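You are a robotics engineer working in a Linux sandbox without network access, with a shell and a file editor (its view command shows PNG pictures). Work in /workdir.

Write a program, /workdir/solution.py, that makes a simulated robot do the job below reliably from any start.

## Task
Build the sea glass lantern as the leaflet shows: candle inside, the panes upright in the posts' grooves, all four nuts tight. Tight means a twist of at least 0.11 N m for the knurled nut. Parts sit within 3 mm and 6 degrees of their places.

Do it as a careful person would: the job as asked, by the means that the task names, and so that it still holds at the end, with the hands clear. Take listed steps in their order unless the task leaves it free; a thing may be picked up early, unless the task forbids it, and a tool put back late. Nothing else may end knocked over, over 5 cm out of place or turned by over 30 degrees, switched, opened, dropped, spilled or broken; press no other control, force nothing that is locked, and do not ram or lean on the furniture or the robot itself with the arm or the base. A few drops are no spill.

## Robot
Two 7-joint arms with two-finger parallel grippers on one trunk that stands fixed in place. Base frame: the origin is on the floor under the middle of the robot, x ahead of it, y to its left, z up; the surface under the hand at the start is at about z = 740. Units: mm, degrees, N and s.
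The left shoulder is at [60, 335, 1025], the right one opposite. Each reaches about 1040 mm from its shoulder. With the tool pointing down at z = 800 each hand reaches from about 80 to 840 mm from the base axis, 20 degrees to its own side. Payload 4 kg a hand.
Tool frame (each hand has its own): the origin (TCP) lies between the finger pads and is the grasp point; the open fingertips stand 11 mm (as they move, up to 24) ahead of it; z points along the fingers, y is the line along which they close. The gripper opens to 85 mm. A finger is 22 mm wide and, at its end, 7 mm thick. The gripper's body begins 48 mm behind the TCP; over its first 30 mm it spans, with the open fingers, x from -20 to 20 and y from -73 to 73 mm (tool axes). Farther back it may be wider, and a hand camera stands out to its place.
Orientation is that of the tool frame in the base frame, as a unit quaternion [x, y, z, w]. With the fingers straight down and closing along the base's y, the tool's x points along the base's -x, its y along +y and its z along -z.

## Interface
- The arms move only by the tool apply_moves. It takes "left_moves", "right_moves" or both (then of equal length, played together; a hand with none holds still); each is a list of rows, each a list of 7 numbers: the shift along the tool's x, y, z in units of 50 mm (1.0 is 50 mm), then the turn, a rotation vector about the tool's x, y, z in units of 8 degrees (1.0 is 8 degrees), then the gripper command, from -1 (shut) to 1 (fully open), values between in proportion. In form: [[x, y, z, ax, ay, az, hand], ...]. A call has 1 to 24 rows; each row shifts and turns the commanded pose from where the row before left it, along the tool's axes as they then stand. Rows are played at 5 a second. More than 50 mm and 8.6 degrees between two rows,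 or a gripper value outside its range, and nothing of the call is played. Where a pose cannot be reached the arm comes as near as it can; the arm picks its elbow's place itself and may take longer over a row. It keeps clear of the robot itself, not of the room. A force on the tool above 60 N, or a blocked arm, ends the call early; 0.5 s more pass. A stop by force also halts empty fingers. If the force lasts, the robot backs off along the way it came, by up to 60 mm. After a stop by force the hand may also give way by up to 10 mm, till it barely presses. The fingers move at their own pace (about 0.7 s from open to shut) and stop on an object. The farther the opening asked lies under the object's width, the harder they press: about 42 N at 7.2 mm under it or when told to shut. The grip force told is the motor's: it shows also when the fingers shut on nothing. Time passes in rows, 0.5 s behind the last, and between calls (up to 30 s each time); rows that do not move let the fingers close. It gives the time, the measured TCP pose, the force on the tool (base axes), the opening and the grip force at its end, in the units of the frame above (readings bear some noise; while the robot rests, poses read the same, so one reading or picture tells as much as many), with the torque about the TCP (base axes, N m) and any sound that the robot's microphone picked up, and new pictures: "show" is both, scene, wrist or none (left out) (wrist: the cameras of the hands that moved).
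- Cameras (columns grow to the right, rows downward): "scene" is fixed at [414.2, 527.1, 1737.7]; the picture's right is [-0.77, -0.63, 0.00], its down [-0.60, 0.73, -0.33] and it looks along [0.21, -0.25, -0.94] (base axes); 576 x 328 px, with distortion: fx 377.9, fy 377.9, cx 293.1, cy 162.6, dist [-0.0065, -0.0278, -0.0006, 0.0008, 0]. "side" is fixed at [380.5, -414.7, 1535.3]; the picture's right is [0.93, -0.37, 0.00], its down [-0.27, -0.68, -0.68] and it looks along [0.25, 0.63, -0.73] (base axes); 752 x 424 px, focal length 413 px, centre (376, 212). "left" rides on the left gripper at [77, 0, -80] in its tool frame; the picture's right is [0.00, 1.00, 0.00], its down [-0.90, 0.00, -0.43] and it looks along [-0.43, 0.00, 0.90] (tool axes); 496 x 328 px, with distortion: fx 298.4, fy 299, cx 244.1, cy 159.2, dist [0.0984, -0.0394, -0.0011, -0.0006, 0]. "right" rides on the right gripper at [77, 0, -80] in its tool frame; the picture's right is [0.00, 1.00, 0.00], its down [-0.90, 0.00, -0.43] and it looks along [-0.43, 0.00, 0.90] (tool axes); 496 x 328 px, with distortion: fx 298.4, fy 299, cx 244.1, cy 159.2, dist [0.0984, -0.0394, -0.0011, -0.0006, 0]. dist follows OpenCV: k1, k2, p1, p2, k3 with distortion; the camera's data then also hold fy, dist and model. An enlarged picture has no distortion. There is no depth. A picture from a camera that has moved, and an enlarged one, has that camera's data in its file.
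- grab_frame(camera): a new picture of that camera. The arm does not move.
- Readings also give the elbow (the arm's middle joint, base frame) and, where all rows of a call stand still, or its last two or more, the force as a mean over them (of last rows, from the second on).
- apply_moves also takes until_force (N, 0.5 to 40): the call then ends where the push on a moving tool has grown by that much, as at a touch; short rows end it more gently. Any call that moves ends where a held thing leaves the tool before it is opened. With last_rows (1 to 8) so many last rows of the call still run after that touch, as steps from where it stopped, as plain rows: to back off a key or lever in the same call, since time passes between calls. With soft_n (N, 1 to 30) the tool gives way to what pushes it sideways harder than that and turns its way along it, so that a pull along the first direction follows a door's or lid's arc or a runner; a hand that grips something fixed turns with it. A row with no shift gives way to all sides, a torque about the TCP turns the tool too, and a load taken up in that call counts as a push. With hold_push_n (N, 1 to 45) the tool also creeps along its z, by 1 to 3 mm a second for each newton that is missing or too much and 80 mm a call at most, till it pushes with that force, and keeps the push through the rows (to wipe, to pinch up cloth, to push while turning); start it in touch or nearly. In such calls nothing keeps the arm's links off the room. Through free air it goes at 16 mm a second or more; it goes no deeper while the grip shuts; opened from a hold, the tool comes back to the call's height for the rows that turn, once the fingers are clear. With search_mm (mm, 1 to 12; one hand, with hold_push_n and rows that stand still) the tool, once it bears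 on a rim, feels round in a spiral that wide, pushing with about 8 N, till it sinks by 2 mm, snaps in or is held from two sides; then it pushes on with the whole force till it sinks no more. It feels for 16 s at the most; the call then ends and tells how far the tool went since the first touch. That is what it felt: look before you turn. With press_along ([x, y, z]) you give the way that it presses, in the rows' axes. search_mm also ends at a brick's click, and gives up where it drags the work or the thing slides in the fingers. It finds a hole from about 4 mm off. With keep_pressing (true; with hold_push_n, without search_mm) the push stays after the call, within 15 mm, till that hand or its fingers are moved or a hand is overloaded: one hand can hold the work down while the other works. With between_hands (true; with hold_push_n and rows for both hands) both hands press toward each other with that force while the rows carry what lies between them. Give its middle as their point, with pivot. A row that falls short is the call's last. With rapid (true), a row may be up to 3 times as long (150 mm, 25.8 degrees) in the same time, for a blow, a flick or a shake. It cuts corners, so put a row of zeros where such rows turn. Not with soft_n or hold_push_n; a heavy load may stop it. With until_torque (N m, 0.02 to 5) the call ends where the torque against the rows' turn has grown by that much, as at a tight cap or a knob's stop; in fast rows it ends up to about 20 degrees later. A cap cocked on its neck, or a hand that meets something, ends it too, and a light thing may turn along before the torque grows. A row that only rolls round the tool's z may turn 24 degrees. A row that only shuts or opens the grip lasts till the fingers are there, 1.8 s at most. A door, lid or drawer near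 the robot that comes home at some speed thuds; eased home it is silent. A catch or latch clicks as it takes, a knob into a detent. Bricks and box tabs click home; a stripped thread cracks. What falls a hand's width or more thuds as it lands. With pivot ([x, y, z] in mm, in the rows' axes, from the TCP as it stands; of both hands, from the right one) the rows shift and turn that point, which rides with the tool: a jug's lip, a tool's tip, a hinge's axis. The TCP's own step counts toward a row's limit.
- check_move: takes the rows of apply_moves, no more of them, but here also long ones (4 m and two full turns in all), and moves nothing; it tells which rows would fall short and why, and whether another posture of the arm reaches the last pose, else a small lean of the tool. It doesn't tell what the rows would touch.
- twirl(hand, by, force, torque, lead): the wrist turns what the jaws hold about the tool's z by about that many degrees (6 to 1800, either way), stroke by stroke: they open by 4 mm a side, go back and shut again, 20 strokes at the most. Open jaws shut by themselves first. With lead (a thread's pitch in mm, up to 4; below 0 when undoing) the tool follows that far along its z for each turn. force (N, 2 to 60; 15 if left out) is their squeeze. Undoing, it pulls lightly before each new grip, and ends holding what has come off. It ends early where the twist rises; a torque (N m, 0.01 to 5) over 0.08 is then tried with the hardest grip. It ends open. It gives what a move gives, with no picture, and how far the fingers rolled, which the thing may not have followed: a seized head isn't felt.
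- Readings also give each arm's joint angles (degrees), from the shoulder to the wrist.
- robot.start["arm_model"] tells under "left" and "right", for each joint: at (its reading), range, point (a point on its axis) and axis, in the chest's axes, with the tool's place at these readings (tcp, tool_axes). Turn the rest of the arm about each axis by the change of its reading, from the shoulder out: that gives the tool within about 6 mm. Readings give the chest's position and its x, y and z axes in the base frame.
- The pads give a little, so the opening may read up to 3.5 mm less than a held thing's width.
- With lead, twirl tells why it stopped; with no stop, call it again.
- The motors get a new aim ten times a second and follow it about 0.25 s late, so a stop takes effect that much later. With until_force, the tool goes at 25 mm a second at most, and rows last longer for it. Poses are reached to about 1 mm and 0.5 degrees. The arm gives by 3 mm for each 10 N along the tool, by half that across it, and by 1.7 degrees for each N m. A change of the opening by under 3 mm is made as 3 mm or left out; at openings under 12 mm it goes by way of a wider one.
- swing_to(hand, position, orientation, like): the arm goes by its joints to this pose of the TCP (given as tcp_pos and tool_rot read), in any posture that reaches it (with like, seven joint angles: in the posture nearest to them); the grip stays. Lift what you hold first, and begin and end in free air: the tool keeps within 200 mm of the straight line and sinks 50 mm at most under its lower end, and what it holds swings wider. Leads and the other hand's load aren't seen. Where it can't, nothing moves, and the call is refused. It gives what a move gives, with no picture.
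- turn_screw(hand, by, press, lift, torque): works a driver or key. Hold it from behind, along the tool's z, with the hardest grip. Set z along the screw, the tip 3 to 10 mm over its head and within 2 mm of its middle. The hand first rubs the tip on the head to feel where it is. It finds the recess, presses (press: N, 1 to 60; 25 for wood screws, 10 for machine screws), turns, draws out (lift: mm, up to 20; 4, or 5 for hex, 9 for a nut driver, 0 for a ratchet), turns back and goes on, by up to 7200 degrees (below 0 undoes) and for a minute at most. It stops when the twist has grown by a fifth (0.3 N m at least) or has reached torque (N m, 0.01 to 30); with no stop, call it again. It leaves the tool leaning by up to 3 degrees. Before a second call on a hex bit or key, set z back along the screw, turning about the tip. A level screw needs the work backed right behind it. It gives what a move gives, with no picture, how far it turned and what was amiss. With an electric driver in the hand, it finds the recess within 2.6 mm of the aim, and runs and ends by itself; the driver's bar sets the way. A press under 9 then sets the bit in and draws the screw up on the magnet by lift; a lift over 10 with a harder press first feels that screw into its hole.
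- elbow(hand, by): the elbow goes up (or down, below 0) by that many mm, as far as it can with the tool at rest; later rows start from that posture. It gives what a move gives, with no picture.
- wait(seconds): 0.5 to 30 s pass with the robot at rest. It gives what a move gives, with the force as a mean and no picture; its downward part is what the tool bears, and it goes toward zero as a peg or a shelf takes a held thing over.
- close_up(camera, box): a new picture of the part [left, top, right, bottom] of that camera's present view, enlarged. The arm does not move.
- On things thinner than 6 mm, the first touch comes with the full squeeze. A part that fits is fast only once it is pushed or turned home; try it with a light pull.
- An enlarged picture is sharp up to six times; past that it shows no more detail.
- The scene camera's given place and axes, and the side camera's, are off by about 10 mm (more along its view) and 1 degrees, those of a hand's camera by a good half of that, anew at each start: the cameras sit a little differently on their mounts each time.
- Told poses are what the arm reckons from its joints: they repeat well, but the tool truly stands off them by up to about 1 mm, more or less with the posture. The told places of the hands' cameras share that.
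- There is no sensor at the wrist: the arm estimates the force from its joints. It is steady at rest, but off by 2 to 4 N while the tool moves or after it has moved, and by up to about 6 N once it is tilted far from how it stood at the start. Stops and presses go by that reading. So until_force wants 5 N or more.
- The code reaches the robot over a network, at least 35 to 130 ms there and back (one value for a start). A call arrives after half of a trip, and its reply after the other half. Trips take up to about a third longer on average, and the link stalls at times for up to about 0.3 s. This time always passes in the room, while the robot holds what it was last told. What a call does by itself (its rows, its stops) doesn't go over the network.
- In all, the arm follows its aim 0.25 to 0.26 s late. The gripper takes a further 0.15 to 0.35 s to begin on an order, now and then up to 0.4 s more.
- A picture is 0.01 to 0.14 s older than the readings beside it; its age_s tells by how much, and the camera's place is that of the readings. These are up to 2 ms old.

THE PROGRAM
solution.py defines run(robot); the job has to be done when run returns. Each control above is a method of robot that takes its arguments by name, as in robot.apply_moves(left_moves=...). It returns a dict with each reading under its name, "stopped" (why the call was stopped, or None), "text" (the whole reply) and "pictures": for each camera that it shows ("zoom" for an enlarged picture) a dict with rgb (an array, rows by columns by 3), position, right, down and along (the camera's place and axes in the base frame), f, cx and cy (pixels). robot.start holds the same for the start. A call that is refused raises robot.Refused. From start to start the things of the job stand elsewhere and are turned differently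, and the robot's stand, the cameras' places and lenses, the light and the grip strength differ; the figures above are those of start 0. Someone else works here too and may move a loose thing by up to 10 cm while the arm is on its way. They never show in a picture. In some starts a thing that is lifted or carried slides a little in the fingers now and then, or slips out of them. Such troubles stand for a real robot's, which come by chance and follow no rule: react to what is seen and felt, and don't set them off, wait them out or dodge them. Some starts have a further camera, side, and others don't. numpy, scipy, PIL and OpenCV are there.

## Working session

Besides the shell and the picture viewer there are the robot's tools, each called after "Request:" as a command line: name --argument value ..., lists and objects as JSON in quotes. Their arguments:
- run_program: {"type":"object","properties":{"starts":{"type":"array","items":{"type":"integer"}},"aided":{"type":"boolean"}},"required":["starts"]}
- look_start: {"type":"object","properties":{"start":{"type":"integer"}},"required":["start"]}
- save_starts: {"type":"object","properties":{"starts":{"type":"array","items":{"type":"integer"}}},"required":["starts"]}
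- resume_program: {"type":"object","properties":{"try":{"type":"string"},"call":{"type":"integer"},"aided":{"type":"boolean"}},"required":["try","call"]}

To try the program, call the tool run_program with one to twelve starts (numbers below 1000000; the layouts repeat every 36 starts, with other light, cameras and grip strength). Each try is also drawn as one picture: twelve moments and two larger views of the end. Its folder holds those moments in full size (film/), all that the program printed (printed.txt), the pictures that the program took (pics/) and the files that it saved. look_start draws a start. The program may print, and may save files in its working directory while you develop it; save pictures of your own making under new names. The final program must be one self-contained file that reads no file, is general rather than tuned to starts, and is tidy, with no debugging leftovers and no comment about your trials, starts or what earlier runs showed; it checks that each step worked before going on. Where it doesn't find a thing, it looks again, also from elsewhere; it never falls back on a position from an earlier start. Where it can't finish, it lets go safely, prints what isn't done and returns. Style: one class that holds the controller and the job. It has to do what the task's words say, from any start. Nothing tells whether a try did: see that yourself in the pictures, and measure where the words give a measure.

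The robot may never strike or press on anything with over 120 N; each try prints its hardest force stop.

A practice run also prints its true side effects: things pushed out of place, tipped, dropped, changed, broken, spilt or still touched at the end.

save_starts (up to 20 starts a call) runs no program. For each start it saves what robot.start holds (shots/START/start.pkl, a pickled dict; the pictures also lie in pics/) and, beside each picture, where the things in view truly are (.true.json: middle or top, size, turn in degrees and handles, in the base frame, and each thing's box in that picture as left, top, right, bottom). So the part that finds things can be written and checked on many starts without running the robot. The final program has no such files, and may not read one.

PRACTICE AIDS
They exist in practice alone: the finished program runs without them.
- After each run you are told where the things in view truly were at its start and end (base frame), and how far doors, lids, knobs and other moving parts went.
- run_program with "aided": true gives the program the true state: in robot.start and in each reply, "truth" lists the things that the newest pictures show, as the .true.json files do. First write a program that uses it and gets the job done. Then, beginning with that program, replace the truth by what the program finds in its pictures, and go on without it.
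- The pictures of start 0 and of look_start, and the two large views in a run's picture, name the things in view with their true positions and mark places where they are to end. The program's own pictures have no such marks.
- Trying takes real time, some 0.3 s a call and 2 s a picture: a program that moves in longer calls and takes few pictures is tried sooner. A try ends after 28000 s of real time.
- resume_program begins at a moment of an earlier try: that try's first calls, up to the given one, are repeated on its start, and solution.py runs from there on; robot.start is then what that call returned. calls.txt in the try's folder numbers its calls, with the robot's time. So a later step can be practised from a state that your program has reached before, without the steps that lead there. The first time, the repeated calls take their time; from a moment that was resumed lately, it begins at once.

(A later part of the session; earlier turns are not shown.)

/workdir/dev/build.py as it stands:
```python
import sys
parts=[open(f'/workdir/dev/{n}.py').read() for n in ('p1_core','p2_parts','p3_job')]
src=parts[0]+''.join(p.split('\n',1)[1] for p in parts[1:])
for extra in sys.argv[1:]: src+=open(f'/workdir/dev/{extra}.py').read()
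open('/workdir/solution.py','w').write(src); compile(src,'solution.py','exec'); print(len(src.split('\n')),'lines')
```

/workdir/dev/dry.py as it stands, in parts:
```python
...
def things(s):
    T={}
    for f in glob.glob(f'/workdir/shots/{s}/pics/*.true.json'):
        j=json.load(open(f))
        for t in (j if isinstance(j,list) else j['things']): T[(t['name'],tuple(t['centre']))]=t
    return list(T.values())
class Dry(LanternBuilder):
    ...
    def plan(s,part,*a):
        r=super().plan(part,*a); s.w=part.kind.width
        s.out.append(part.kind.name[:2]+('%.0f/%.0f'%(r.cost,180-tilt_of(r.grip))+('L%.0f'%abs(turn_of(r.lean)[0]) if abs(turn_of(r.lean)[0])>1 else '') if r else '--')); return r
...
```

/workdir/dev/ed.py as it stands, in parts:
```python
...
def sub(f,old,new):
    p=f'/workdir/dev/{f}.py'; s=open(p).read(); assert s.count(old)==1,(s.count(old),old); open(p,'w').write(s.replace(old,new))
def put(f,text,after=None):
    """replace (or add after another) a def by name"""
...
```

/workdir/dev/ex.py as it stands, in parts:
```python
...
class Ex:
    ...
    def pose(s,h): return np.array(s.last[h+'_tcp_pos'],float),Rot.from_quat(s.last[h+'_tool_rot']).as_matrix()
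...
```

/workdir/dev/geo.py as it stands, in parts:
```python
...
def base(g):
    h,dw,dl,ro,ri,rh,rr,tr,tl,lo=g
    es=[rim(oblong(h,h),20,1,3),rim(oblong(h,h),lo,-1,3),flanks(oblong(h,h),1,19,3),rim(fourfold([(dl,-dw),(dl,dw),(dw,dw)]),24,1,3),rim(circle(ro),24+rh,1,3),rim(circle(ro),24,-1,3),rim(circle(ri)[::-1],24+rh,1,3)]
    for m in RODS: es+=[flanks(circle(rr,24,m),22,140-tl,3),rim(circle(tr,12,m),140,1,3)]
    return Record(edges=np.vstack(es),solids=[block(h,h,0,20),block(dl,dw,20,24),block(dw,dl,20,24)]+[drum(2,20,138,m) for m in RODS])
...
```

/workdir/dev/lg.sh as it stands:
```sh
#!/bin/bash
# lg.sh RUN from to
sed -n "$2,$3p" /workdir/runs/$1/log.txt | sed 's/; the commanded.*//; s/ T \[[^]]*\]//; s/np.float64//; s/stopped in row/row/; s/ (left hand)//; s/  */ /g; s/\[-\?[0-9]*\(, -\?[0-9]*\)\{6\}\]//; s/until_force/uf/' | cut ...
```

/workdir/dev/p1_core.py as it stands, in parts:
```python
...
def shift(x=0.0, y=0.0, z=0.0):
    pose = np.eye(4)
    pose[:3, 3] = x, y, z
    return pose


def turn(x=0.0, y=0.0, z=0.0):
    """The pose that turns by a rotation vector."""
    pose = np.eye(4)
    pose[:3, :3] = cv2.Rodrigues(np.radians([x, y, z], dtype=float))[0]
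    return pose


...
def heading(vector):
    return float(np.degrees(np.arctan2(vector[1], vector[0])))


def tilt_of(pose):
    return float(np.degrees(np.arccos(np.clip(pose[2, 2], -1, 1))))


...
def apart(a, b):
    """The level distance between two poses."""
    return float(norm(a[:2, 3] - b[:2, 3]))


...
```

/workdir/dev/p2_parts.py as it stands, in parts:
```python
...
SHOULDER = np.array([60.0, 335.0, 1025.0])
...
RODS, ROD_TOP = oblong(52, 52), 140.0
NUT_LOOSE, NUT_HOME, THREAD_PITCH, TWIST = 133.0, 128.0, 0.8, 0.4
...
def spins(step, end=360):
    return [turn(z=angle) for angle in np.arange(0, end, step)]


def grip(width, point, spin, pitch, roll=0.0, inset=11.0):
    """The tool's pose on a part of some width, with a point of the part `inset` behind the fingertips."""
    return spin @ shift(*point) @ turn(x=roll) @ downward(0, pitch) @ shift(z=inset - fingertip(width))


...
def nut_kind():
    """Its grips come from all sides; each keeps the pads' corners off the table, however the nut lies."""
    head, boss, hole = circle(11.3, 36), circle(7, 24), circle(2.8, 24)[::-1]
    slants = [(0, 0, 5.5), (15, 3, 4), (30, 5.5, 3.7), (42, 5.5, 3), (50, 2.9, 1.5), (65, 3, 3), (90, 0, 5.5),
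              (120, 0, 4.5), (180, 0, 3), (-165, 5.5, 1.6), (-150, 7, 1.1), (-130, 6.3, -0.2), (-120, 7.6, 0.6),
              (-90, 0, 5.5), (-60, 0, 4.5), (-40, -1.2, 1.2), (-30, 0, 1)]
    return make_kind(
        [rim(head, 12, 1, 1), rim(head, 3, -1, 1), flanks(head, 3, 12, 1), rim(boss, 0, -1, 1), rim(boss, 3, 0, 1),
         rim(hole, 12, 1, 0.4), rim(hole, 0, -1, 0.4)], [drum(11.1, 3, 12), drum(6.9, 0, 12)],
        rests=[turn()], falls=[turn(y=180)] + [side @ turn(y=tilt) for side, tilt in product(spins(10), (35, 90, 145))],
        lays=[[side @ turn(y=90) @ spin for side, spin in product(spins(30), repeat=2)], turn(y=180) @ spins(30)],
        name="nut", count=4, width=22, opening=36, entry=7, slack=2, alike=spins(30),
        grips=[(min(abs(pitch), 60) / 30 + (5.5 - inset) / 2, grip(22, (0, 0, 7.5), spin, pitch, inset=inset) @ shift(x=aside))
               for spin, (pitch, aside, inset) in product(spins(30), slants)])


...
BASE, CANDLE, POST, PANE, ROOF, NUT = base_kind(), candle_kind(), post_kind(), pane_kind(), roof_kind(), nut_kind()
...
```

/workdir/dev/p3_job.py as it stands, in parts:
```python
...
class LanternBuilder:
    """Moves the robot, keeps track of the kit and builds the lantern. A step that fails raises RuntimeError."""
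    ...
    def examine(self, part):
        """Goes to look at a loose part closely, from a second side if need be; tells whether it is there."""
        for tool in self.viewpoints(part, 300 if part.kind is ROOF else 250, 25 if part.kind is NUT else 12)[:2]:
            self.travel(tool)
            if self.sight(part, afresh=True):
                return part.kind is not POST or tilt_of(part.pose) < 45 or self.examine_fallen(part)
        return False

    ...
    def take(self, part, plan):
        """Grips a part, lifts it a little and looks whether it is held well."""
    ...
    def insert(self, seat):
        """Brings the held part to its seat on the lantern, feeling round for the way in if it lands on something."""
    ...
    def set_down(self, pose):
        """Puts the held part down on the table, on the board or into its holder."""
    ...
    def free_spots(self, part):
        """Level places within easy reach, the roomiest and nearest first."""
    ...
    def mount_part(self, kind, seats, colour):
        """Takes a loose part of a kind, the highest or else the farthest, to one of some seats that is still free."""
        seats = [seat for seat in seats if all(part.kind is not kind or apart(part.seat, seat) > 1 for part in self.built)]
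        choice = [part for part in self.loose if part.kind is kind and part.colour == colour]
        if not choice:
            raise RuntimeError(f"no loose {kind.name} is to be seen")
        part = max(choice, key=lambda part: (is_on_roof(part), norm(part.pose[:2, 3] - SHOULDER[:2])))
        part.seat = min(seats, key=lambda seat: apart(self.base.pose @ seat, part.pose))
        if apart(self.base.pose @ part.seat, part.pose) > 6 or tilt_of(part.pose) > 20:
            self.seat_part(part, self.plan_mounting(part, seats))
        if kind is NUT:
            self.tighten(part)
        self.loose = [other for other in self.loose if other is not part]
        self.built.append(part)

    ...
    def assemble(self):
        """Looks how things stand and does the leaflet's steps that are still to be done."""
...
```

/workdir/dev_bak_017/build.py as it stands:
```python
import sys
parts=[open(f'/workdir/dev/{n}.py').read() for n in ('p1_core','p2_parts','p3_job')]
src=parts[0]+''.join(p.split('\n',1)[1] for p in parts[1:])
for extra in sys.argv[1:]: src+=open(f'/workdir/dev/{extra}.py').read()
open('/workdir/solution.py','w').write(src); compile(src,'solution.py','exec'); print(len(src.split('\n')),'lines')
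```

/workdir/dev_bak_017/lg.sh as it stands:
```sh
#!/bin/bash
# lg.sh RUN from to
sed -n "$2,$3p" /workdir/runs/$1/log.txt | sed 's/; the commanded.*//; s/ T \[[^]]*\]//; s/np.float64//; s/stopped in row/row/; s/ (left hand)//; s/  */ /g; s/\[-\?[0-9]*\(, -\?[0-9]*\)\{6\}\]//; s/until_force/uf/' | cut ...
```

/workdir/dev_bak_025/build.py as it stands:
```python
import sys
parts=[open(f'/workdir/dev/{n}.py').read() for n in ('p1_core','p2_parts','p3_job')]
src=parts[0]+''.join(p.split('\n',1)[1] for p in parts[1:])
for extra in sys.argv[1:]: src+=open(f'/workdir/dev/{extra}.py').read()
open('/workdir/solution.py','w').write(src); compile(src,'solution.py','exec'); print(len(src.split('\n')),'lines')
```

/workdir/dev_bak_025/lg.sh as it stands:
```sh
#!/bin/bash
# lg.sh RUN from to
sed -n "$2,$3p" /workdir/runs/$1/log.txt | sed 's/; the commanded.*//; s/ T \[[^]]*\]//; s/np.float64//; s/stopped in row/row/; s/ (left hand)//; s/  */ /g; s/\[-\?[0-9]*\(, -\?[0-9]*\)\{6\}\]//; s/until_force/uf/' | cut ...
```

```bash
cd /workdir; dev/lg.sh 029_start113 185 222 200; echo; grep -n "missed" runs/029_start114/log.txt runs/029_start117/log.txt
```

```text
 212.1 > examine pane rt287
 214.9 .146 apply 9 [736.3 566.9 941.4] F [-2.0, -1.0, 0.1] w 34.0 0.1  
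 214.9 = sight pane v [64] 0.71 [801.18 594.07 752. ] y90.0 t0.0 TRUE [801.0, 594.0] 752.0 -90.0 0
 214.9 = plan ('12.6', 'pick', '[795.02 586.95 840.17] y83.6 t147.8', 'place', '[656.98 381.75 864.92] y-1.8 t148.0', 'lean', (-4.0))
 214.9 > take pane rt291
 218.6 .148 apply 13 [789.7 586.6 899.8] F [-2.2, -1.4, -3.7] w 34.0 0.0  
 218.6 = sight pane v [65] 0.89 [800.95 593.91 752. ] y89.9 t0.0 TRUE [801.0, 594.0] 752.0 -90.0 0
 219.7 .150 apply 2 [792.6 586.9 876.7] F [-0.8, -0.9, -1.9] w 34.0 0.0  
 221.8 .151 apply 8 {'uf': 8} [795.2 587. 839.8] F [-1.5, 0.1, -0.4] w 34.0 0.0  
 223.2 .152 apply 1 [795.4 587. 839.8] F [-0.8, 0.1, -1.0] w 5.2 29.8  
 225.1 .153 apply 6 [792.5 587.4 875.4] F [-0.1, -1.1, -3.3] w 4.8 29.7  
 225.1 = slid pane [0. 0. 0.] [0. 0. 0.] foot [0. 0. 0.]
 229.5 .155 apply 18 [ 600. 452.8 1002.8] F [-1.4, -0.3, 1.0] w 16.8 0.1  
 231.2 .156 apply 1 [ 600.1 452.9 1002.7] F [-1.5, 0.1, 1.0] w 84.8 0.1  
 233.0 .157 apply 6 [ 731.9 562.3 1004.4] F [0.0, 0.2, 0.3] w 84.8 0.0  
 233.0 > examine pane rt314
 234.8 .159 apply 5 [729.3 588.5 950.8] F [-0.5, 0.8, 1.1] w 84.8 0.1  
 234.8 = sight pane v [68] 0.56 [724.26 594.59 752. ] y90.1 t0.0 TRUE [728.0, 594.0] 752.0 -90.0 5
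 234.8 = plan ('2.6', 'pick', '[730.58 592.28 842.22] y90.1 t170.0', 'place', '[610.58 333.49 866.75] y-91.8 t170.0', 'lean', (0.0))
 234.8 > take pane rt317
 238.4 .161 apply 13 [730.3 591.6 902.9] F [-3.3, 0.5, -0.1] w 34.0 0.0  
 238.4 = sight pane v [69] 0.83 [725.48 594.37 752. ] y89.9 t0.0 TRUE [728.0, 594.0] 752.0 -90.0 5
 239.5 .163 apply 2 [730.5 592.1 877.7] F [-0.5, -0.3, -0.4] w 34.0 0.1  
 241.7 .164 apply 8 {'uf': 8} [731.1 592.4 841.8] F [-0.9, 0.2, 2.2] w 34.0 0.1  
 247.2 .165 apply 1 [734. 592.5 848. ] F [1.0, 0.3, 4.4] w 15.5 32.1  
 247.2 !! take the fingers missed the pane
 247.2 > examine pane rt335
 250.9 .166 apply 14 [663.3 585.2 949.9] F [7.8, -2.7, 2.1] w 9.9 32.6  
 250.9 = sight pane v [70] 0.53 [680.53 592.1 752. ] y23.4 t0.0 TRUE [680.0, 588.0] 838.0 -156.0 19
 250.9 = plan ('0.1', 'pick', '[678.39 591.17 842.22] y23.4 t170.0', 'place', '[661.76 381.6 866.75] y-1.8 t170.0', 'lean', (0.0))
 250.9 > take pane rt344
 252.7 .168 apply 4 [671.3 595.7 897.9] F [-2.1, 1.0, 1.1] w 34.0 0.0  
 253.5 .169 elbow 0 [671.1 595.7 897.3] F [-2.1, 0.9, 0.7] w 34.0 0.1  left hand out of reach, approached as far as the arm can: row 1
 254.5 .170 apply 2 [678.4 590.9 902.3] F [-2.7, 0.5, 1.1] w 34.0 0.1  
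 254.5 = sight pane v [71] 0.02 [694.78 578.03 752. ] y22.9 t0.0 TRUE [658.0, 595.0] 752.0 -90.0 5
 254.5 !! take the pane isn't where it was
 254.5 > examine pane rt351
 256.5 .172 apply 6 [588.9 587.2 950. ] F [-0.6, -0.8, 0.9] w 34.0 0.2  

runs/029_start114/log.txt:210: 255.5  !! take the fingers missed the pane
runs/029_start117/log.txt:244: 299.7  !! take the fingers missed the pane
```

```bash
cd /workdir; python3 dev/fv.py 029_start113 3 500 65 67r 68 69 70 72
```

```text
(no output)
```

View /workdir/tmp/a.png

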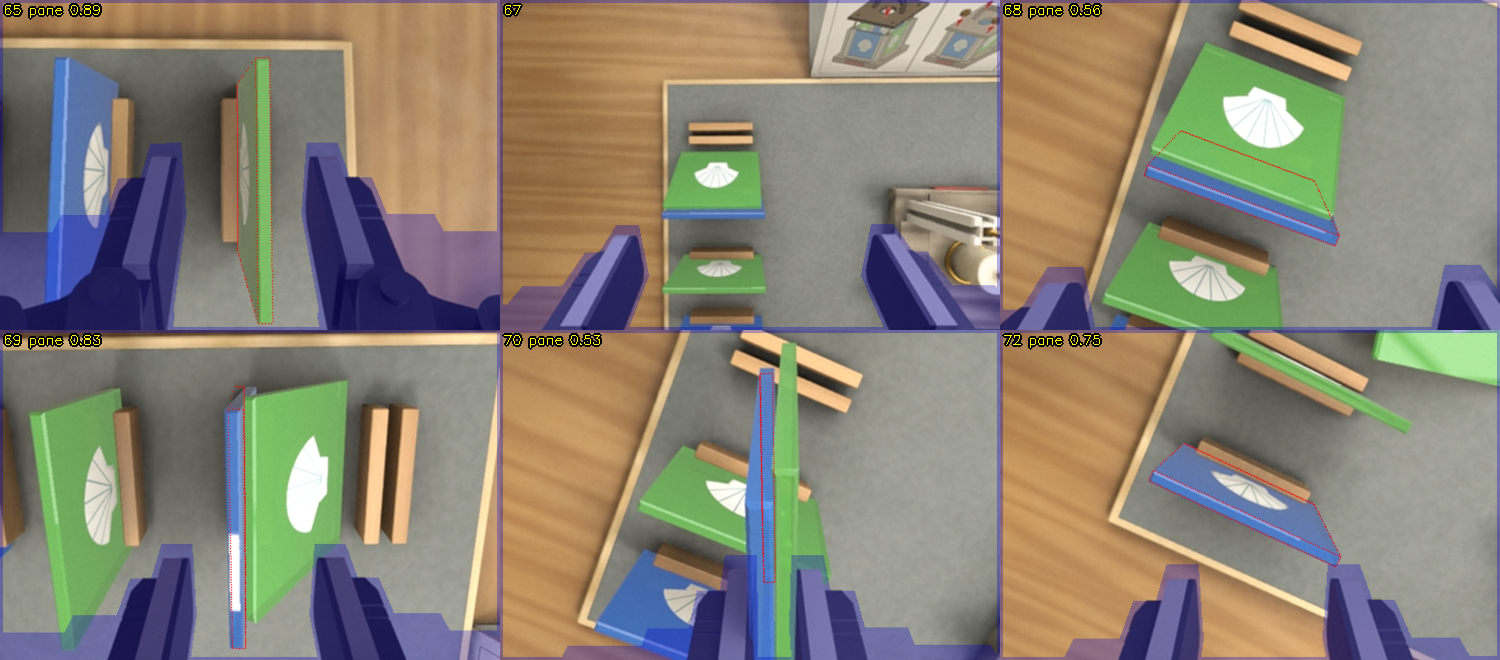

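```bash
cd /workdir; (timeout 280 python3 dev/dry.py 22 > tmp/d22.txt 2>&1 &  timeout 280 python3 dev/dry.py 24 > tmp/d24.txt 2>&1; wait); cut -c1-600 tmp/d22.txt tmp/d24.txt; diff <(grep -n "lays\|def shift_over" -A8 dev_bak_025/p3_job.py | head -40) /dev/null | cut -c1-200 | head -40; python3 - <<'EOF'
import sys; sys.path.insert(0,'dev')
from dry import things
for n in range(36):
    T=things(n)
    x=[(t['centre'][:2],t.get('tilt')) for t in T if 'nut' in t['name'] and t.get('tilt',0)>5]
    if x: print(n,x)
EOF
```

```text
22 d0>539 ca1/0 po1/15 po1/15 po1/15 po1/15 pa2/10 pa0/10 pa1/10 pa0/10 ro2/17 nu-- nu-- nu-- nu-- nu-- nu-- nu9/130 nu-- nu-- nu-- nu-- nu-- nu-- nu2/90 nu-- nu-- nu-- nu-- nu-- nu-- nu2/90 nu-- nu-- nu-- nu-- nu-- nu-- nu2/90 nu-- nu-- nu-- nu-- nu-- nu-- nu2/90 FAIL the nut doesn't come to lie so that it can be mounted 377s 6s
24 d0>557 ca1/0 po1/15 po1/15 po1/15 po1/15 pa2/10 pa1/10 pa0/10 pa1/10 ro2/17 nu1/0 nu1/0 nu1/0 nu-- nu-- nu-- nu-- nu-- nu-- nu14/130 nu-- nu-- nu-- nu-- nu-- nu-- nu2/90 nu10/65 412s 9s
1,9d0
< 564:    def shift_over(self, part):
< 565-        """Sets a part down nearer, and more upright if it can, as a step toward a grip that will do for mounting it."""
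< 566-        ways = [part.kind.alike]
< 567-        if part.kind is NUT:
< 568-            ways.append([side @ shift(z=11.15) @ turn(y=90) @ shift(z=-7.5) @ spin for side in NUT.alike for spin in NUT.alike])
< 569-            ways.append([shift(z=12) @ turn(y=180) @ spin for spin in NUT.alike])
< 570-        for rests, spot in product(ways, self.free_spots(part)[:9:2] if part.kind is not PANE else []):
< 571-            plan = self.plan(part, [spot @ rest for rest in rests], 10)
< 572-            if plan:
6 [([449.0, 102.0], 180)]
22 [([447.0, 220.0], 180), ([591.0, -155.0], 180)]
24 [([448.0, 259.0], 180)]
26 [([536.0, -185.0], 36)]
35 [([513.0, 19.0], 90)]
```

```bash
cd /workdir/dev; cat > /tmp/t1.py <<'EOF'
import sys; sys.path.insert(0,'/workdir/dev')
from dry import *
class D2(Dry):
    def shift_over(s,part):
        goals=[s.base.pose@shift(*rod,NUT_LOOSE)@sp for rod in RODS for sp in NUT.alike if all(p.kind is not NUT or apart(p.seat,shift(*rod))>1 for p in s.built)]
        cot=[(b,h) for b,h in NUT.grips if h[2,0]>-0.01]
        print('part',part.pose[:3,3],tilt_of(part.pose))
        for spot in s.free_spots(part)[:5:2]:
            print('spot',spot[:3,3],heading(spot[:3,3]-SHOULDER))
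            for i in range(12):
                rests=NUT.lays[1][12*i:12*i+12]
                a=LanternBuilder.plan(s,part,spot@rests,10)
                keep=part.pose; part.pose=spot@rests[0]
                b=LanternBuilder.plan(s,part,goals,7,cot)
                c=LanternBuilder.plan(s,part,spot@NUT.alike,7)
                part.pose=keep
                f=lambda r:'%.1f/%.0f'%(r.cost,180-tilt_of(r.grip)) if r else '--'
                print('  top heading %.0f'%heading(rests[0][:3,2]),f(a),f(b),f(c))
        raise KeyError
for n in (22,24):
    d=D2(n)
    try: d.assemble()
    except KeyError: pass
EOF
python3 /tmp/t1.py | awk '/^part|^spot/{printf "\n%s\n",$0;next}{printf "%s %s %s %s | ",$3,$4,$5,$6}'
```

```text
part [ 591. -155.  752.] 180.0

spot [560. -20. 752.] -35.37475184387608
0 9.0/130 -- -- | 30 9.1/130 9.8/65 -- | 60 9.1/130 9.2/50 8.7/40 | 90 11.4/120 9.2/50 8.9/50 | 120 -- 9.1/50 8.8/50 | 150 -- 9.1/50 8.8/50 | 180 -- 9.1/50 8.8/50 | -150 10.4/120 9.2/50 8.9/50 | -120 9.1/130 9.1/50 8.9/50 | -90 9.1/130 10.6/65 -- | -60 9.0/130 -- -- | -30 9.0/130 -- -- | 
spot [600.  20. 752.] -30.256437163529263
0 9.0/130 -- -- | 30 9.1/130 10.7/65 -- | 60 9.1/130 9.2/50 8.7/50 | 90 11.4/120 -- -- | 120 -- 12.6/65 -- | 150 -- 9.1/50 8.6/50 | 180 -- 9.1/50 8.7/50 | -150 11.4/120 9.2/50 8.7/50 | -120 9.1/130 9.2/50 8.5/40 | -90 -- 10.7/65 -- | -60 -- -- -- | -30 9.0/130 -- -- | 
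spot [520.  20. 752.] -34.40266485497644
0 9.0/130 9.6/65 -- | 30 9.0/130 9.1/50 9.3/50 | 60 9.0/130 9.5/65 -- | 90 9.4/120 -- -- | 120 10.9/120 9.1/50 9.3/50 | 150 -- 9.1/50 9.3/50 | 180 10.5/120 9.1/50 9.3/50 | -150 9.1/130 9.1/50 9.3/50 | -120 11.4/120 9.1/50 8.9/30 | -90 -- 9.4/65 10.2/50 | -60 9.0/130 9.9/65 -- | -30 9.0/130 10.4/65 -- | 
part [448. 259. 752.] 179.99999914622634

spot [440. 100. 740.] -31.733519153416296
0 -- 9.7/65 12.0/50 | 30 13.6/130 -- -- | 60 13.6/130 11.4/65 -- | 90 14.2/130 9.1/50 10.7/50 | 120 16.2/120 -- -- | 150 14.7/130 -- -- | 180 14.3/120 9.8/65 -- | -150 -- 8.8/50 10.4/50 | -120 -- 8.8/50 10.2/40 | -90 14.2/130 9.1/50 10.7/50 | -60 -- 10.0/50 11.6/50 | -30 -- 8.9/50 10.5/50 | 
spot [400.  60. 740.] -38.9667469937993
0 -- 8.8/50 10.5/50 | 30 13.6/130 9.8/65 12.9/50 | 60 13.6/130 8.8/50 10.5/50 | 90 13.6/130 8.8/50 10.5/50 | 120 13.6/130 -- -- | 150 13.6/130 -- -- | 180 13.6/130 9.8/65 -- | -150 14.3/120 8.8/50 10.5/50 | -120 13.6/130 8.8/50 10.3/40 | -90 13.6/130 8.8/50 10.5/50 | -60 -- 8.8/50 10.5/50 | -30 -- 8.8/50 10.5/50 | 
spot [560. 460. 752.] 14.036243467926479
0 14.6/120 9.7/65 -- | 30 14.6/120 9.7/65 -- | 60 14.4/130 10.7/65 -- | 90 -- 9.8/65 12.1/40 | 120 -- 9.9/65 13.2/50 | 150 14.6/120 11.3/65 -- | 180 14.9/120 13.1/65 -- | -150 14.8/120 13.0/65 -- | -120 16.7/120 9.2/50 11.7/50 | -90 14.7/120 12.6/65 -- | -60 14.7/120 11.3/65 -- | -30 16.7/120 9.5/50 12.0/50 | 
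```

```bash
cd /workdir/dev; cat ed.py; python3 - <<'EOF'
from ed import *
put(C,'shift_over','''    def shift_over(self, part, seats=()):
        """Sets a part down nearer, and more upright if it can; best of all so that it can next be taken to a seat."""
        spots, first = self.free_spots(part)[:9:2] if part.kind is not PANE else [], None
        for plan in filter(None, (self.plan(part, spot @ rests, 10) for rests, spot in product(part.kind.lays, spots))):
            first, pose, part.pose = first or plan, part.pose, plan.goal
            will_do, part.pose = not seats or self.plan_to_seats(part, seats), pose
            if will_do:
                break
        else:
            plan = first
        if not plan:
            raise RuntimeError(f"there is no way to grip the {part.kind.name}")
        self.take(part, plan)
        self.set_down(plan.goal)
''')
put(C,'plan_mounting','''    def plan_to_seats(self, part, seats):
        """The easiest way to take a part, as it lies, to one of some seats, with the camera ending on top; or None."""
        goals = [self.base.pose @ seat @ spin for seat, spin in product(seats, part.kind.alike)]
        return self.plan(part, goals, part.kind.entry, [grip for grip in part.kind.grips if grip[1][2, 0] > -0.01])

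    def plan_mounting(self, part, seats):
        """The way to take a part to one of some seats, after setting it down otherwise where there is none."""
        for _ in range(5):
            if not self.examine(part):
                raise RuntimeError(f"the {part.kind.name} isn't where it was")
            plan = self.plan_to_seats(part, seats)
            if plan:
                return plan
            self.shift_over(part, seats)
        raise RuntimeError(f"the {part.kind.name} doesn't come to lie so that it can be mounted")
''')
sub(B,'lays=[[side @ turn(y=90) @ spin for side, spin in product(spins(30), repeat=2)], turn(y=180) @ spins(30)],','lays=[side @ turn(y=90) @ spins(30) for side in spins(30)] + [turn(y=180) @ spins(30)],')
EOF
cd ..; (timeout 280 python3 dev/dry.py 22 6 26 > tmp/d22.txt 2>&1 &  timeout 280 python3 dev/dry.py 24 35 > tmp/d24.txt 2>&1; wait); cat tmp/d22.txt tmp/d24.txt | sed 's/\(nu-- \)\+/nu-- /g' | cut -c1-600
```

```text
import re
def sub(f,old,new):
    p=f'/workdir/dev/{f}.py'; s=open(p).read(); assert s.count(old)==1,(s.count(old),old); open(p,'w').write(s.replace(old,new))
def put(f,text,after=None):
    """replace (or add after another) a def by name"""
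    p=f'/workdir/dev/{f}.py'; s=open(p).read(); text=text.strip('\n')+'\n'
    ind,name=re.match(r'( *)def (\w+)',text).groups()
    def span(n):
        m=re.search(r'^%sdef %s\(.*\n(?:(?:%s +.*|)\n)*'%(ind,n,ind),s,re.M)
        return m and (m.start(),m.start()+len(m.group().rstrip('\n'))+1)
    if span(name): a,b=span(name); s=s[:a]+text+s[b:]
    else: a,b=span(after); s=s[:b]+('\n' if ind else '\n\n')+text+s[b:]
    open(p,'w').write(s)
def drop(f,name,ind='    '):
    p=f'/workdir/dev/{f}.py'; s=open(p).read()
    m=re.search(r'^%sdef %s\(.*\n(?:(?:%s +.*|)\n)*'%(ind,name,ind),s,re.M); open(p,'w').write(s[:m.start()]+s[m.end():])
A,B,C='p1_core','p2_parts','p3_job'
22 d0>539 ca1/0 po1/15 po1/15 po1/15 po1/15 pa2/10 pa0/10 pa1/10 pa0/10 ro2/17 nu-- nu9/130 nu-- nu2/90 nu-- nu2/90 nu-- nu2/90 nu-- nu2/90 FAIL the nut doesn't come to lie so that it can be mounted 377s 6s
6 d0>586 ca4/0 po1/15 po1/15 po1/15 po1/15 pa3/20 pa1/10 pa0/10 pa1/10 ro2/16 nu1/0 nu-- nu13/130 nu10/65 nu3/15 nu1/0 404s 7s
26 d0>616 ca1/0 po1/15 po1/15 po1/15 po1/15 pa5/20L4 pa1/10 pa0/10 pa1/10 ro5/20 nu8/42 nu1/0 nu1/0 nu3/0 373s 5s
24 d0>557 ca1/0 po1/15 po1/15 po1/15 po1/15 pa2/10 pa1/10 pa0/10 pa1/10 ro2/17 nu1/0 nu1/0 nu1/0 nu-- nu14/130 nu-- nu2/90 nu10/65 412s 9s
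35 d0>594 ca2/15 po1/15 po2/15 po1/15 po2/5 pa5/20L4 pa2/10 pa0/10 pa1/10 ro5/20 nu4/30 nu2/0 nu1/0 nu9/50 392s 6sTraceback (most recent call last):
  File "<stdin>", line 2, in <module>
  File "/workdir/dev/ed.py", line 7, in put
    ind,name=re.match(r'( *)def (\w+)',text).groups()
             ^^^^^^^^^^^^^^^^^^^^^^^^^^^^^^^^^^^^^^
AttributeError: 'NoneType' object has no attribute 'groups'
```

```bash
cd /workdir/dev; python3 - <<'EOF'
from ed import *
put(C,'''    def shift_over(self, part, seats=()):
        """Sets a part down nearer, and more upright if it can; best of all so that it can next be taken to a seat."""
        spots, chosen = self.free_spots(part)[:9:2] if part.kind is not PANE else [], None
        for plan in filter(None, (self.plan(part, spot @ rests, 10) for rests, spot in product(part.kind.lays, spots))):
            pose, part.pose = part.pose, plan.goal
            will_do = not seats or self.plan_to_seats(part, seats)
            part.pose, chosen = pose, plan if will_do or not chosen else chosen
            if will_do:
                break
        if not chosen:
            raise RuntimeError(f"there is no way to grip the {part.kind.name}")
        self.take(part, chosen)
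        self.set_down(chosen.goal)
''')
put(C,'''    def plan_to_seats(self, part, seats):
        """The easiest way to take a part, as it lies, to one of some seats, with the camera ending on top; or None."""
        goals = [self.base.pose @ seat @ spin for seat, spin in product(seats, part.kind.alike)]
        return self.plan(part, goals, part.kind.entry, [grip for grip in part.kind.grips if grip[1][2, 0] > -0.01])
''','plan')
put(C,'''    def plan_mounting(self, part, seats):
        """The way to take a part to one of some seats, after setting it down otherwise where there is none."""
        for _ in range(5):
            if not self.examine(part):
                raise RuntimeError(f"the {part.kind.name} isn't where it was")
            plan = self.plan_to_seats(part, seats)
            if plan:
                return plan
            self.shift_over(part, seats)
        raise RuntimeError(f"the {part.kind.name} doesn't come to lie so that it can be mounted")
''')
sub(B,'lays=[[side @ turn(y=90) @ spin for side, spin in product(spins(30), repeat=2)], turn(y=180) @ spins(30)],','lays=[side @ turn(y=90) @ spins(30) for side in spins(30)] + [turn(y=180) @ spins(30)],')
EOF
cd ..; (timeout 500 python3 dev/dry.py $(seq 0 17) > tmp/d22.txt 2>&1 &  timeout 500 python3 dev/dry.py $(seq 18 35) > tmp/d24.txt 2>&1; wait); cat tmp/d22.txt tmp/d24.txt | sed 's/\(nu-- \)\+/nu-- /g; s/ po1\/15//g' | cut -c1-300
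```

```text
0 d0>535 ca2/15 po2/15 po2/5 pa3/10 pa0/10 pa1/10 pa0/10 ro2/17 nu3/15 nu1/0 nu1/0 nu1/0 380s 8s
1 d0>622 ca1/0 pa2/10 pa1/10 pa0/10 pa3/10 ro3/17 nu1/0 nu1/0 nu2/0 nu2/0 367s 7s
2 d56>605 ba0/0 ca2/15 po2/5 po2/15 pa6/20L4 pa1/10 pa1/10 pa0/10 ro4/28 nu3/15 nu1/0 nu1/0 nu2/0 383s 7s
3 d0>606 ca2/15 po1/5 pa5/20L4 pa1/10 pa0/10 pa1/10 ro5/20 nu3/15 nu1/0 nu1/0 nu2/0 369s 5s
4 d80>607 ba0/0 ca1/0 pa5/20L4 pa1/10 pa0/10 pa2/10 ro5/20 nu1/0 nu5/0 nu1/0 nu2/0 391s 7s
5 d0>604 ca1/0 po2/15 po2/15 pa13/32L4 pa3/10 pa0/10 pa2/10 ro4/16 nu3/0 nu1/0 nu1/0 nu2/0 373s 6s
6 d0>586 ca4/0 pa3/20 pa1/10 pa0/10 pa1/10 ro2/16 nu1/0 nu-- nu13/130 nu10/65 nu10/65 nu3/15 nu1/0 404s 6s
7 d72>606 ba0/0 ca1/0 po2/15 po2/15 pa10/32L4 pa2/10 pa0/10 pa1/10 ro3/20 nu4/15 nu1/0 nu1/0 nu1/0 388s 6s
8 d0>534 ca1/0 pa3/10 pa0/10 pa1/10 pa0/10 ro2/17 nu1/0 nu1/0 nu1/0 nu1/0 370s 7s
9 d96>602 nu0/0 ba1/0 ca2/15 po2/15 pa6/20L4 pa1/10 pa2/10 pa0/10 ro4/28 nu2/0 nu1/0 nu2/0 nu2/0 400s 7s
10 d56>607 ba0/0 ca3/15 po1/5 po2/5 pa5/20L4 pa1/10 pa0/10 pa1/10 ro4/20 nu3/15 nu1/0 nu6/30 nu1/0 388s 7s
11 d0>592 ca2/15 po2/5 po2/15 pa2/10 pa1/10 pa0/10 pa1/10 ro2/17 nu1/0 nu1/0 nu1/0 nu2/0 373s 6s
12 d72>607 nu0/0 ba0/0 ca7/15 pa6/20L4 pa1/10 pa2/10 pa0/10 ro4/28 nu1/0 nu1/0 nu1/0 nu2/0 402s 6s
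13 d0>574 ca1/0 po2/5 pa8/27L4 pa1/10 pa1/10 pa0/10 ro4/20 nu1/0 nu1/0 nu1/0 nu1/0 375s 7s
14 d24>607 ba0/0 ca1/0 pa2/10 pa0/10 pa1/10 pa0/10 ro3/25 nu1/0 nu1/0 nu1/0 nu5/15 386s 7s
15 d0>590 ca1/0 po2/5 pa2/10 pa0/10 pa0/10 pa0/10 ro2/17 nu1/0 nu1/0 nu1/0 nu2/0 373s 7s
16 d0>554 ca1/0 po2/5 pa2/10 pa0/10 pa0/10 pa0/10 ro2/17 nu1/0 nu1/0 nu1/0 nu1/0 370s 7s
17 d32>606 ba0/0 ca1/0 pa2/10 pa1/10 pa0/10 pa2/10 ro2/17 nu1/0 nu1/0 nu1/0 nu2/0 378s 7s
18 d0>601 ca1/0 pa2/10 pa1/10 pa0/10 pa1/10 ro3/17 nu1/0 nu1/0 nu2/0 nu2/0 367s 7s
19 d56>617 ba0/0 ca1/0 po2/15 pa10/32L4 pa2/10 pa0/10 pa2/10 ro3/16 nu1/0 nu1/0 nu10/30 nu2/0 379s 7s
20 d0>600 ca6/15 po2/15 pa3/20 pa0/10 pa0/10 pa0/10 ro1/16 nu1/0 nu1/0 nu1/0 nu2/0 375s 6s
21 d0>592 ca3/0 pa2/10 pa1/10 pa0/10 pa1/10 ro2/17 nu1/0 nu1/0 nu1/0 nu2/0 371s 6s
22 d0>539 ca1/0 pa2/10 pa0/10 pa1/10 pa0/10 ro2/17 nu-- nu9/130 nu-- nu9/130 nu-- nu9/130 nu10/65 nu10/65 nu3/0 nu1/0 nu-- nu14/120 nu10/50 nu10/50 433s 9s
23 d0>602 ca1/0 pa2/10 pa1/10 pa0/10 pa1/10 ro3/17 nu1/0 nu1/0 nu3/0 nu2/0 370s 6s
24 d0>557 ca1/0 pa2/10 pa1/10 pa0/10 pa1/10 ro2/17 nu1/0 nu1/0 nu1/0 nu-- nu15/120 nu10/65 nu10/65 394s 8s
25 d0>622 ca1/0 pa2/10 pa1/10 pa0/10 pa1/10 ro3/17 nu2/0 nu1/0 nu1/0 nu3/0 366s 5s
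26 d0>616 ca1/0 pa5/20L4 pa1/10 pa0/10 pa1/10 ro5/20 nu8/42 nu1/0 nu1/0 nu3/0 373s 4s
27 d24>605 ba0/0 ca1/0 pa2/10 pa1/10 pa0/10 pa1/10 ro2/17 nu1/0 nu1/0 nu8/30 nu8/30 385s 7s
28 d32>608 ba0/0 ca3/15 pa2/10 pa1/10 pa0/10 pa1/10 ro2/17 nu1/0 nu5/15 nu3/15 nu1/0 380s 5s
29 d0>574 ca1/0 po2/15 po2/5 pa2/10 pa1/10 pa0/10 pa1/0 ro2/17 nu3/15 nu1/0 nu1/0 nu1/0 369s 6s
30 d0>547 ca2/0 po2/15 po2/5 pa2/10 pa1/10 pa0/10 pa1/10 ro3/17 nu1/0 nu1/0 nu1/0 nu1/0 380s 7s
31 d0>599 ca1/0 pa4/10L2 pa0/10 pa1/10 pa0/10 ro1/16 nu1/0 nu1/0 nu1/0 nu2/0 362s 6s
32 d0>586 ca2/0 pa3/20 pa1/10 pa0/10 pa1/10 ro2/16 nu1/0 nu1/0 nu2/0 nu4/15 372s 6s
33 d0>600 ca2/15 pa2/10 pa1/10 pa0/10 pa2/10 ro3/17 nu1/0 nu1/0 nu1/0 nu2/0 368s 7s
34 d0>587 ca2/15 pa6/20L4 pa1/10 pa1/10 pa0/10 ro4/28 nu2/0 nu1/0 nu1/0 nu1/0 368s 7s
35 d0>594 ca2/15 po2/15 po2/5 pa5/20L4 pa2/10 pa0/10 pa1/10 ro5/20 nu4/30 nu2/0 nu1/0 nu9/50 392s 5s
```

```bash
cd /workdir; python3 dev/build.py hooks
```

```text
1441 lines
```

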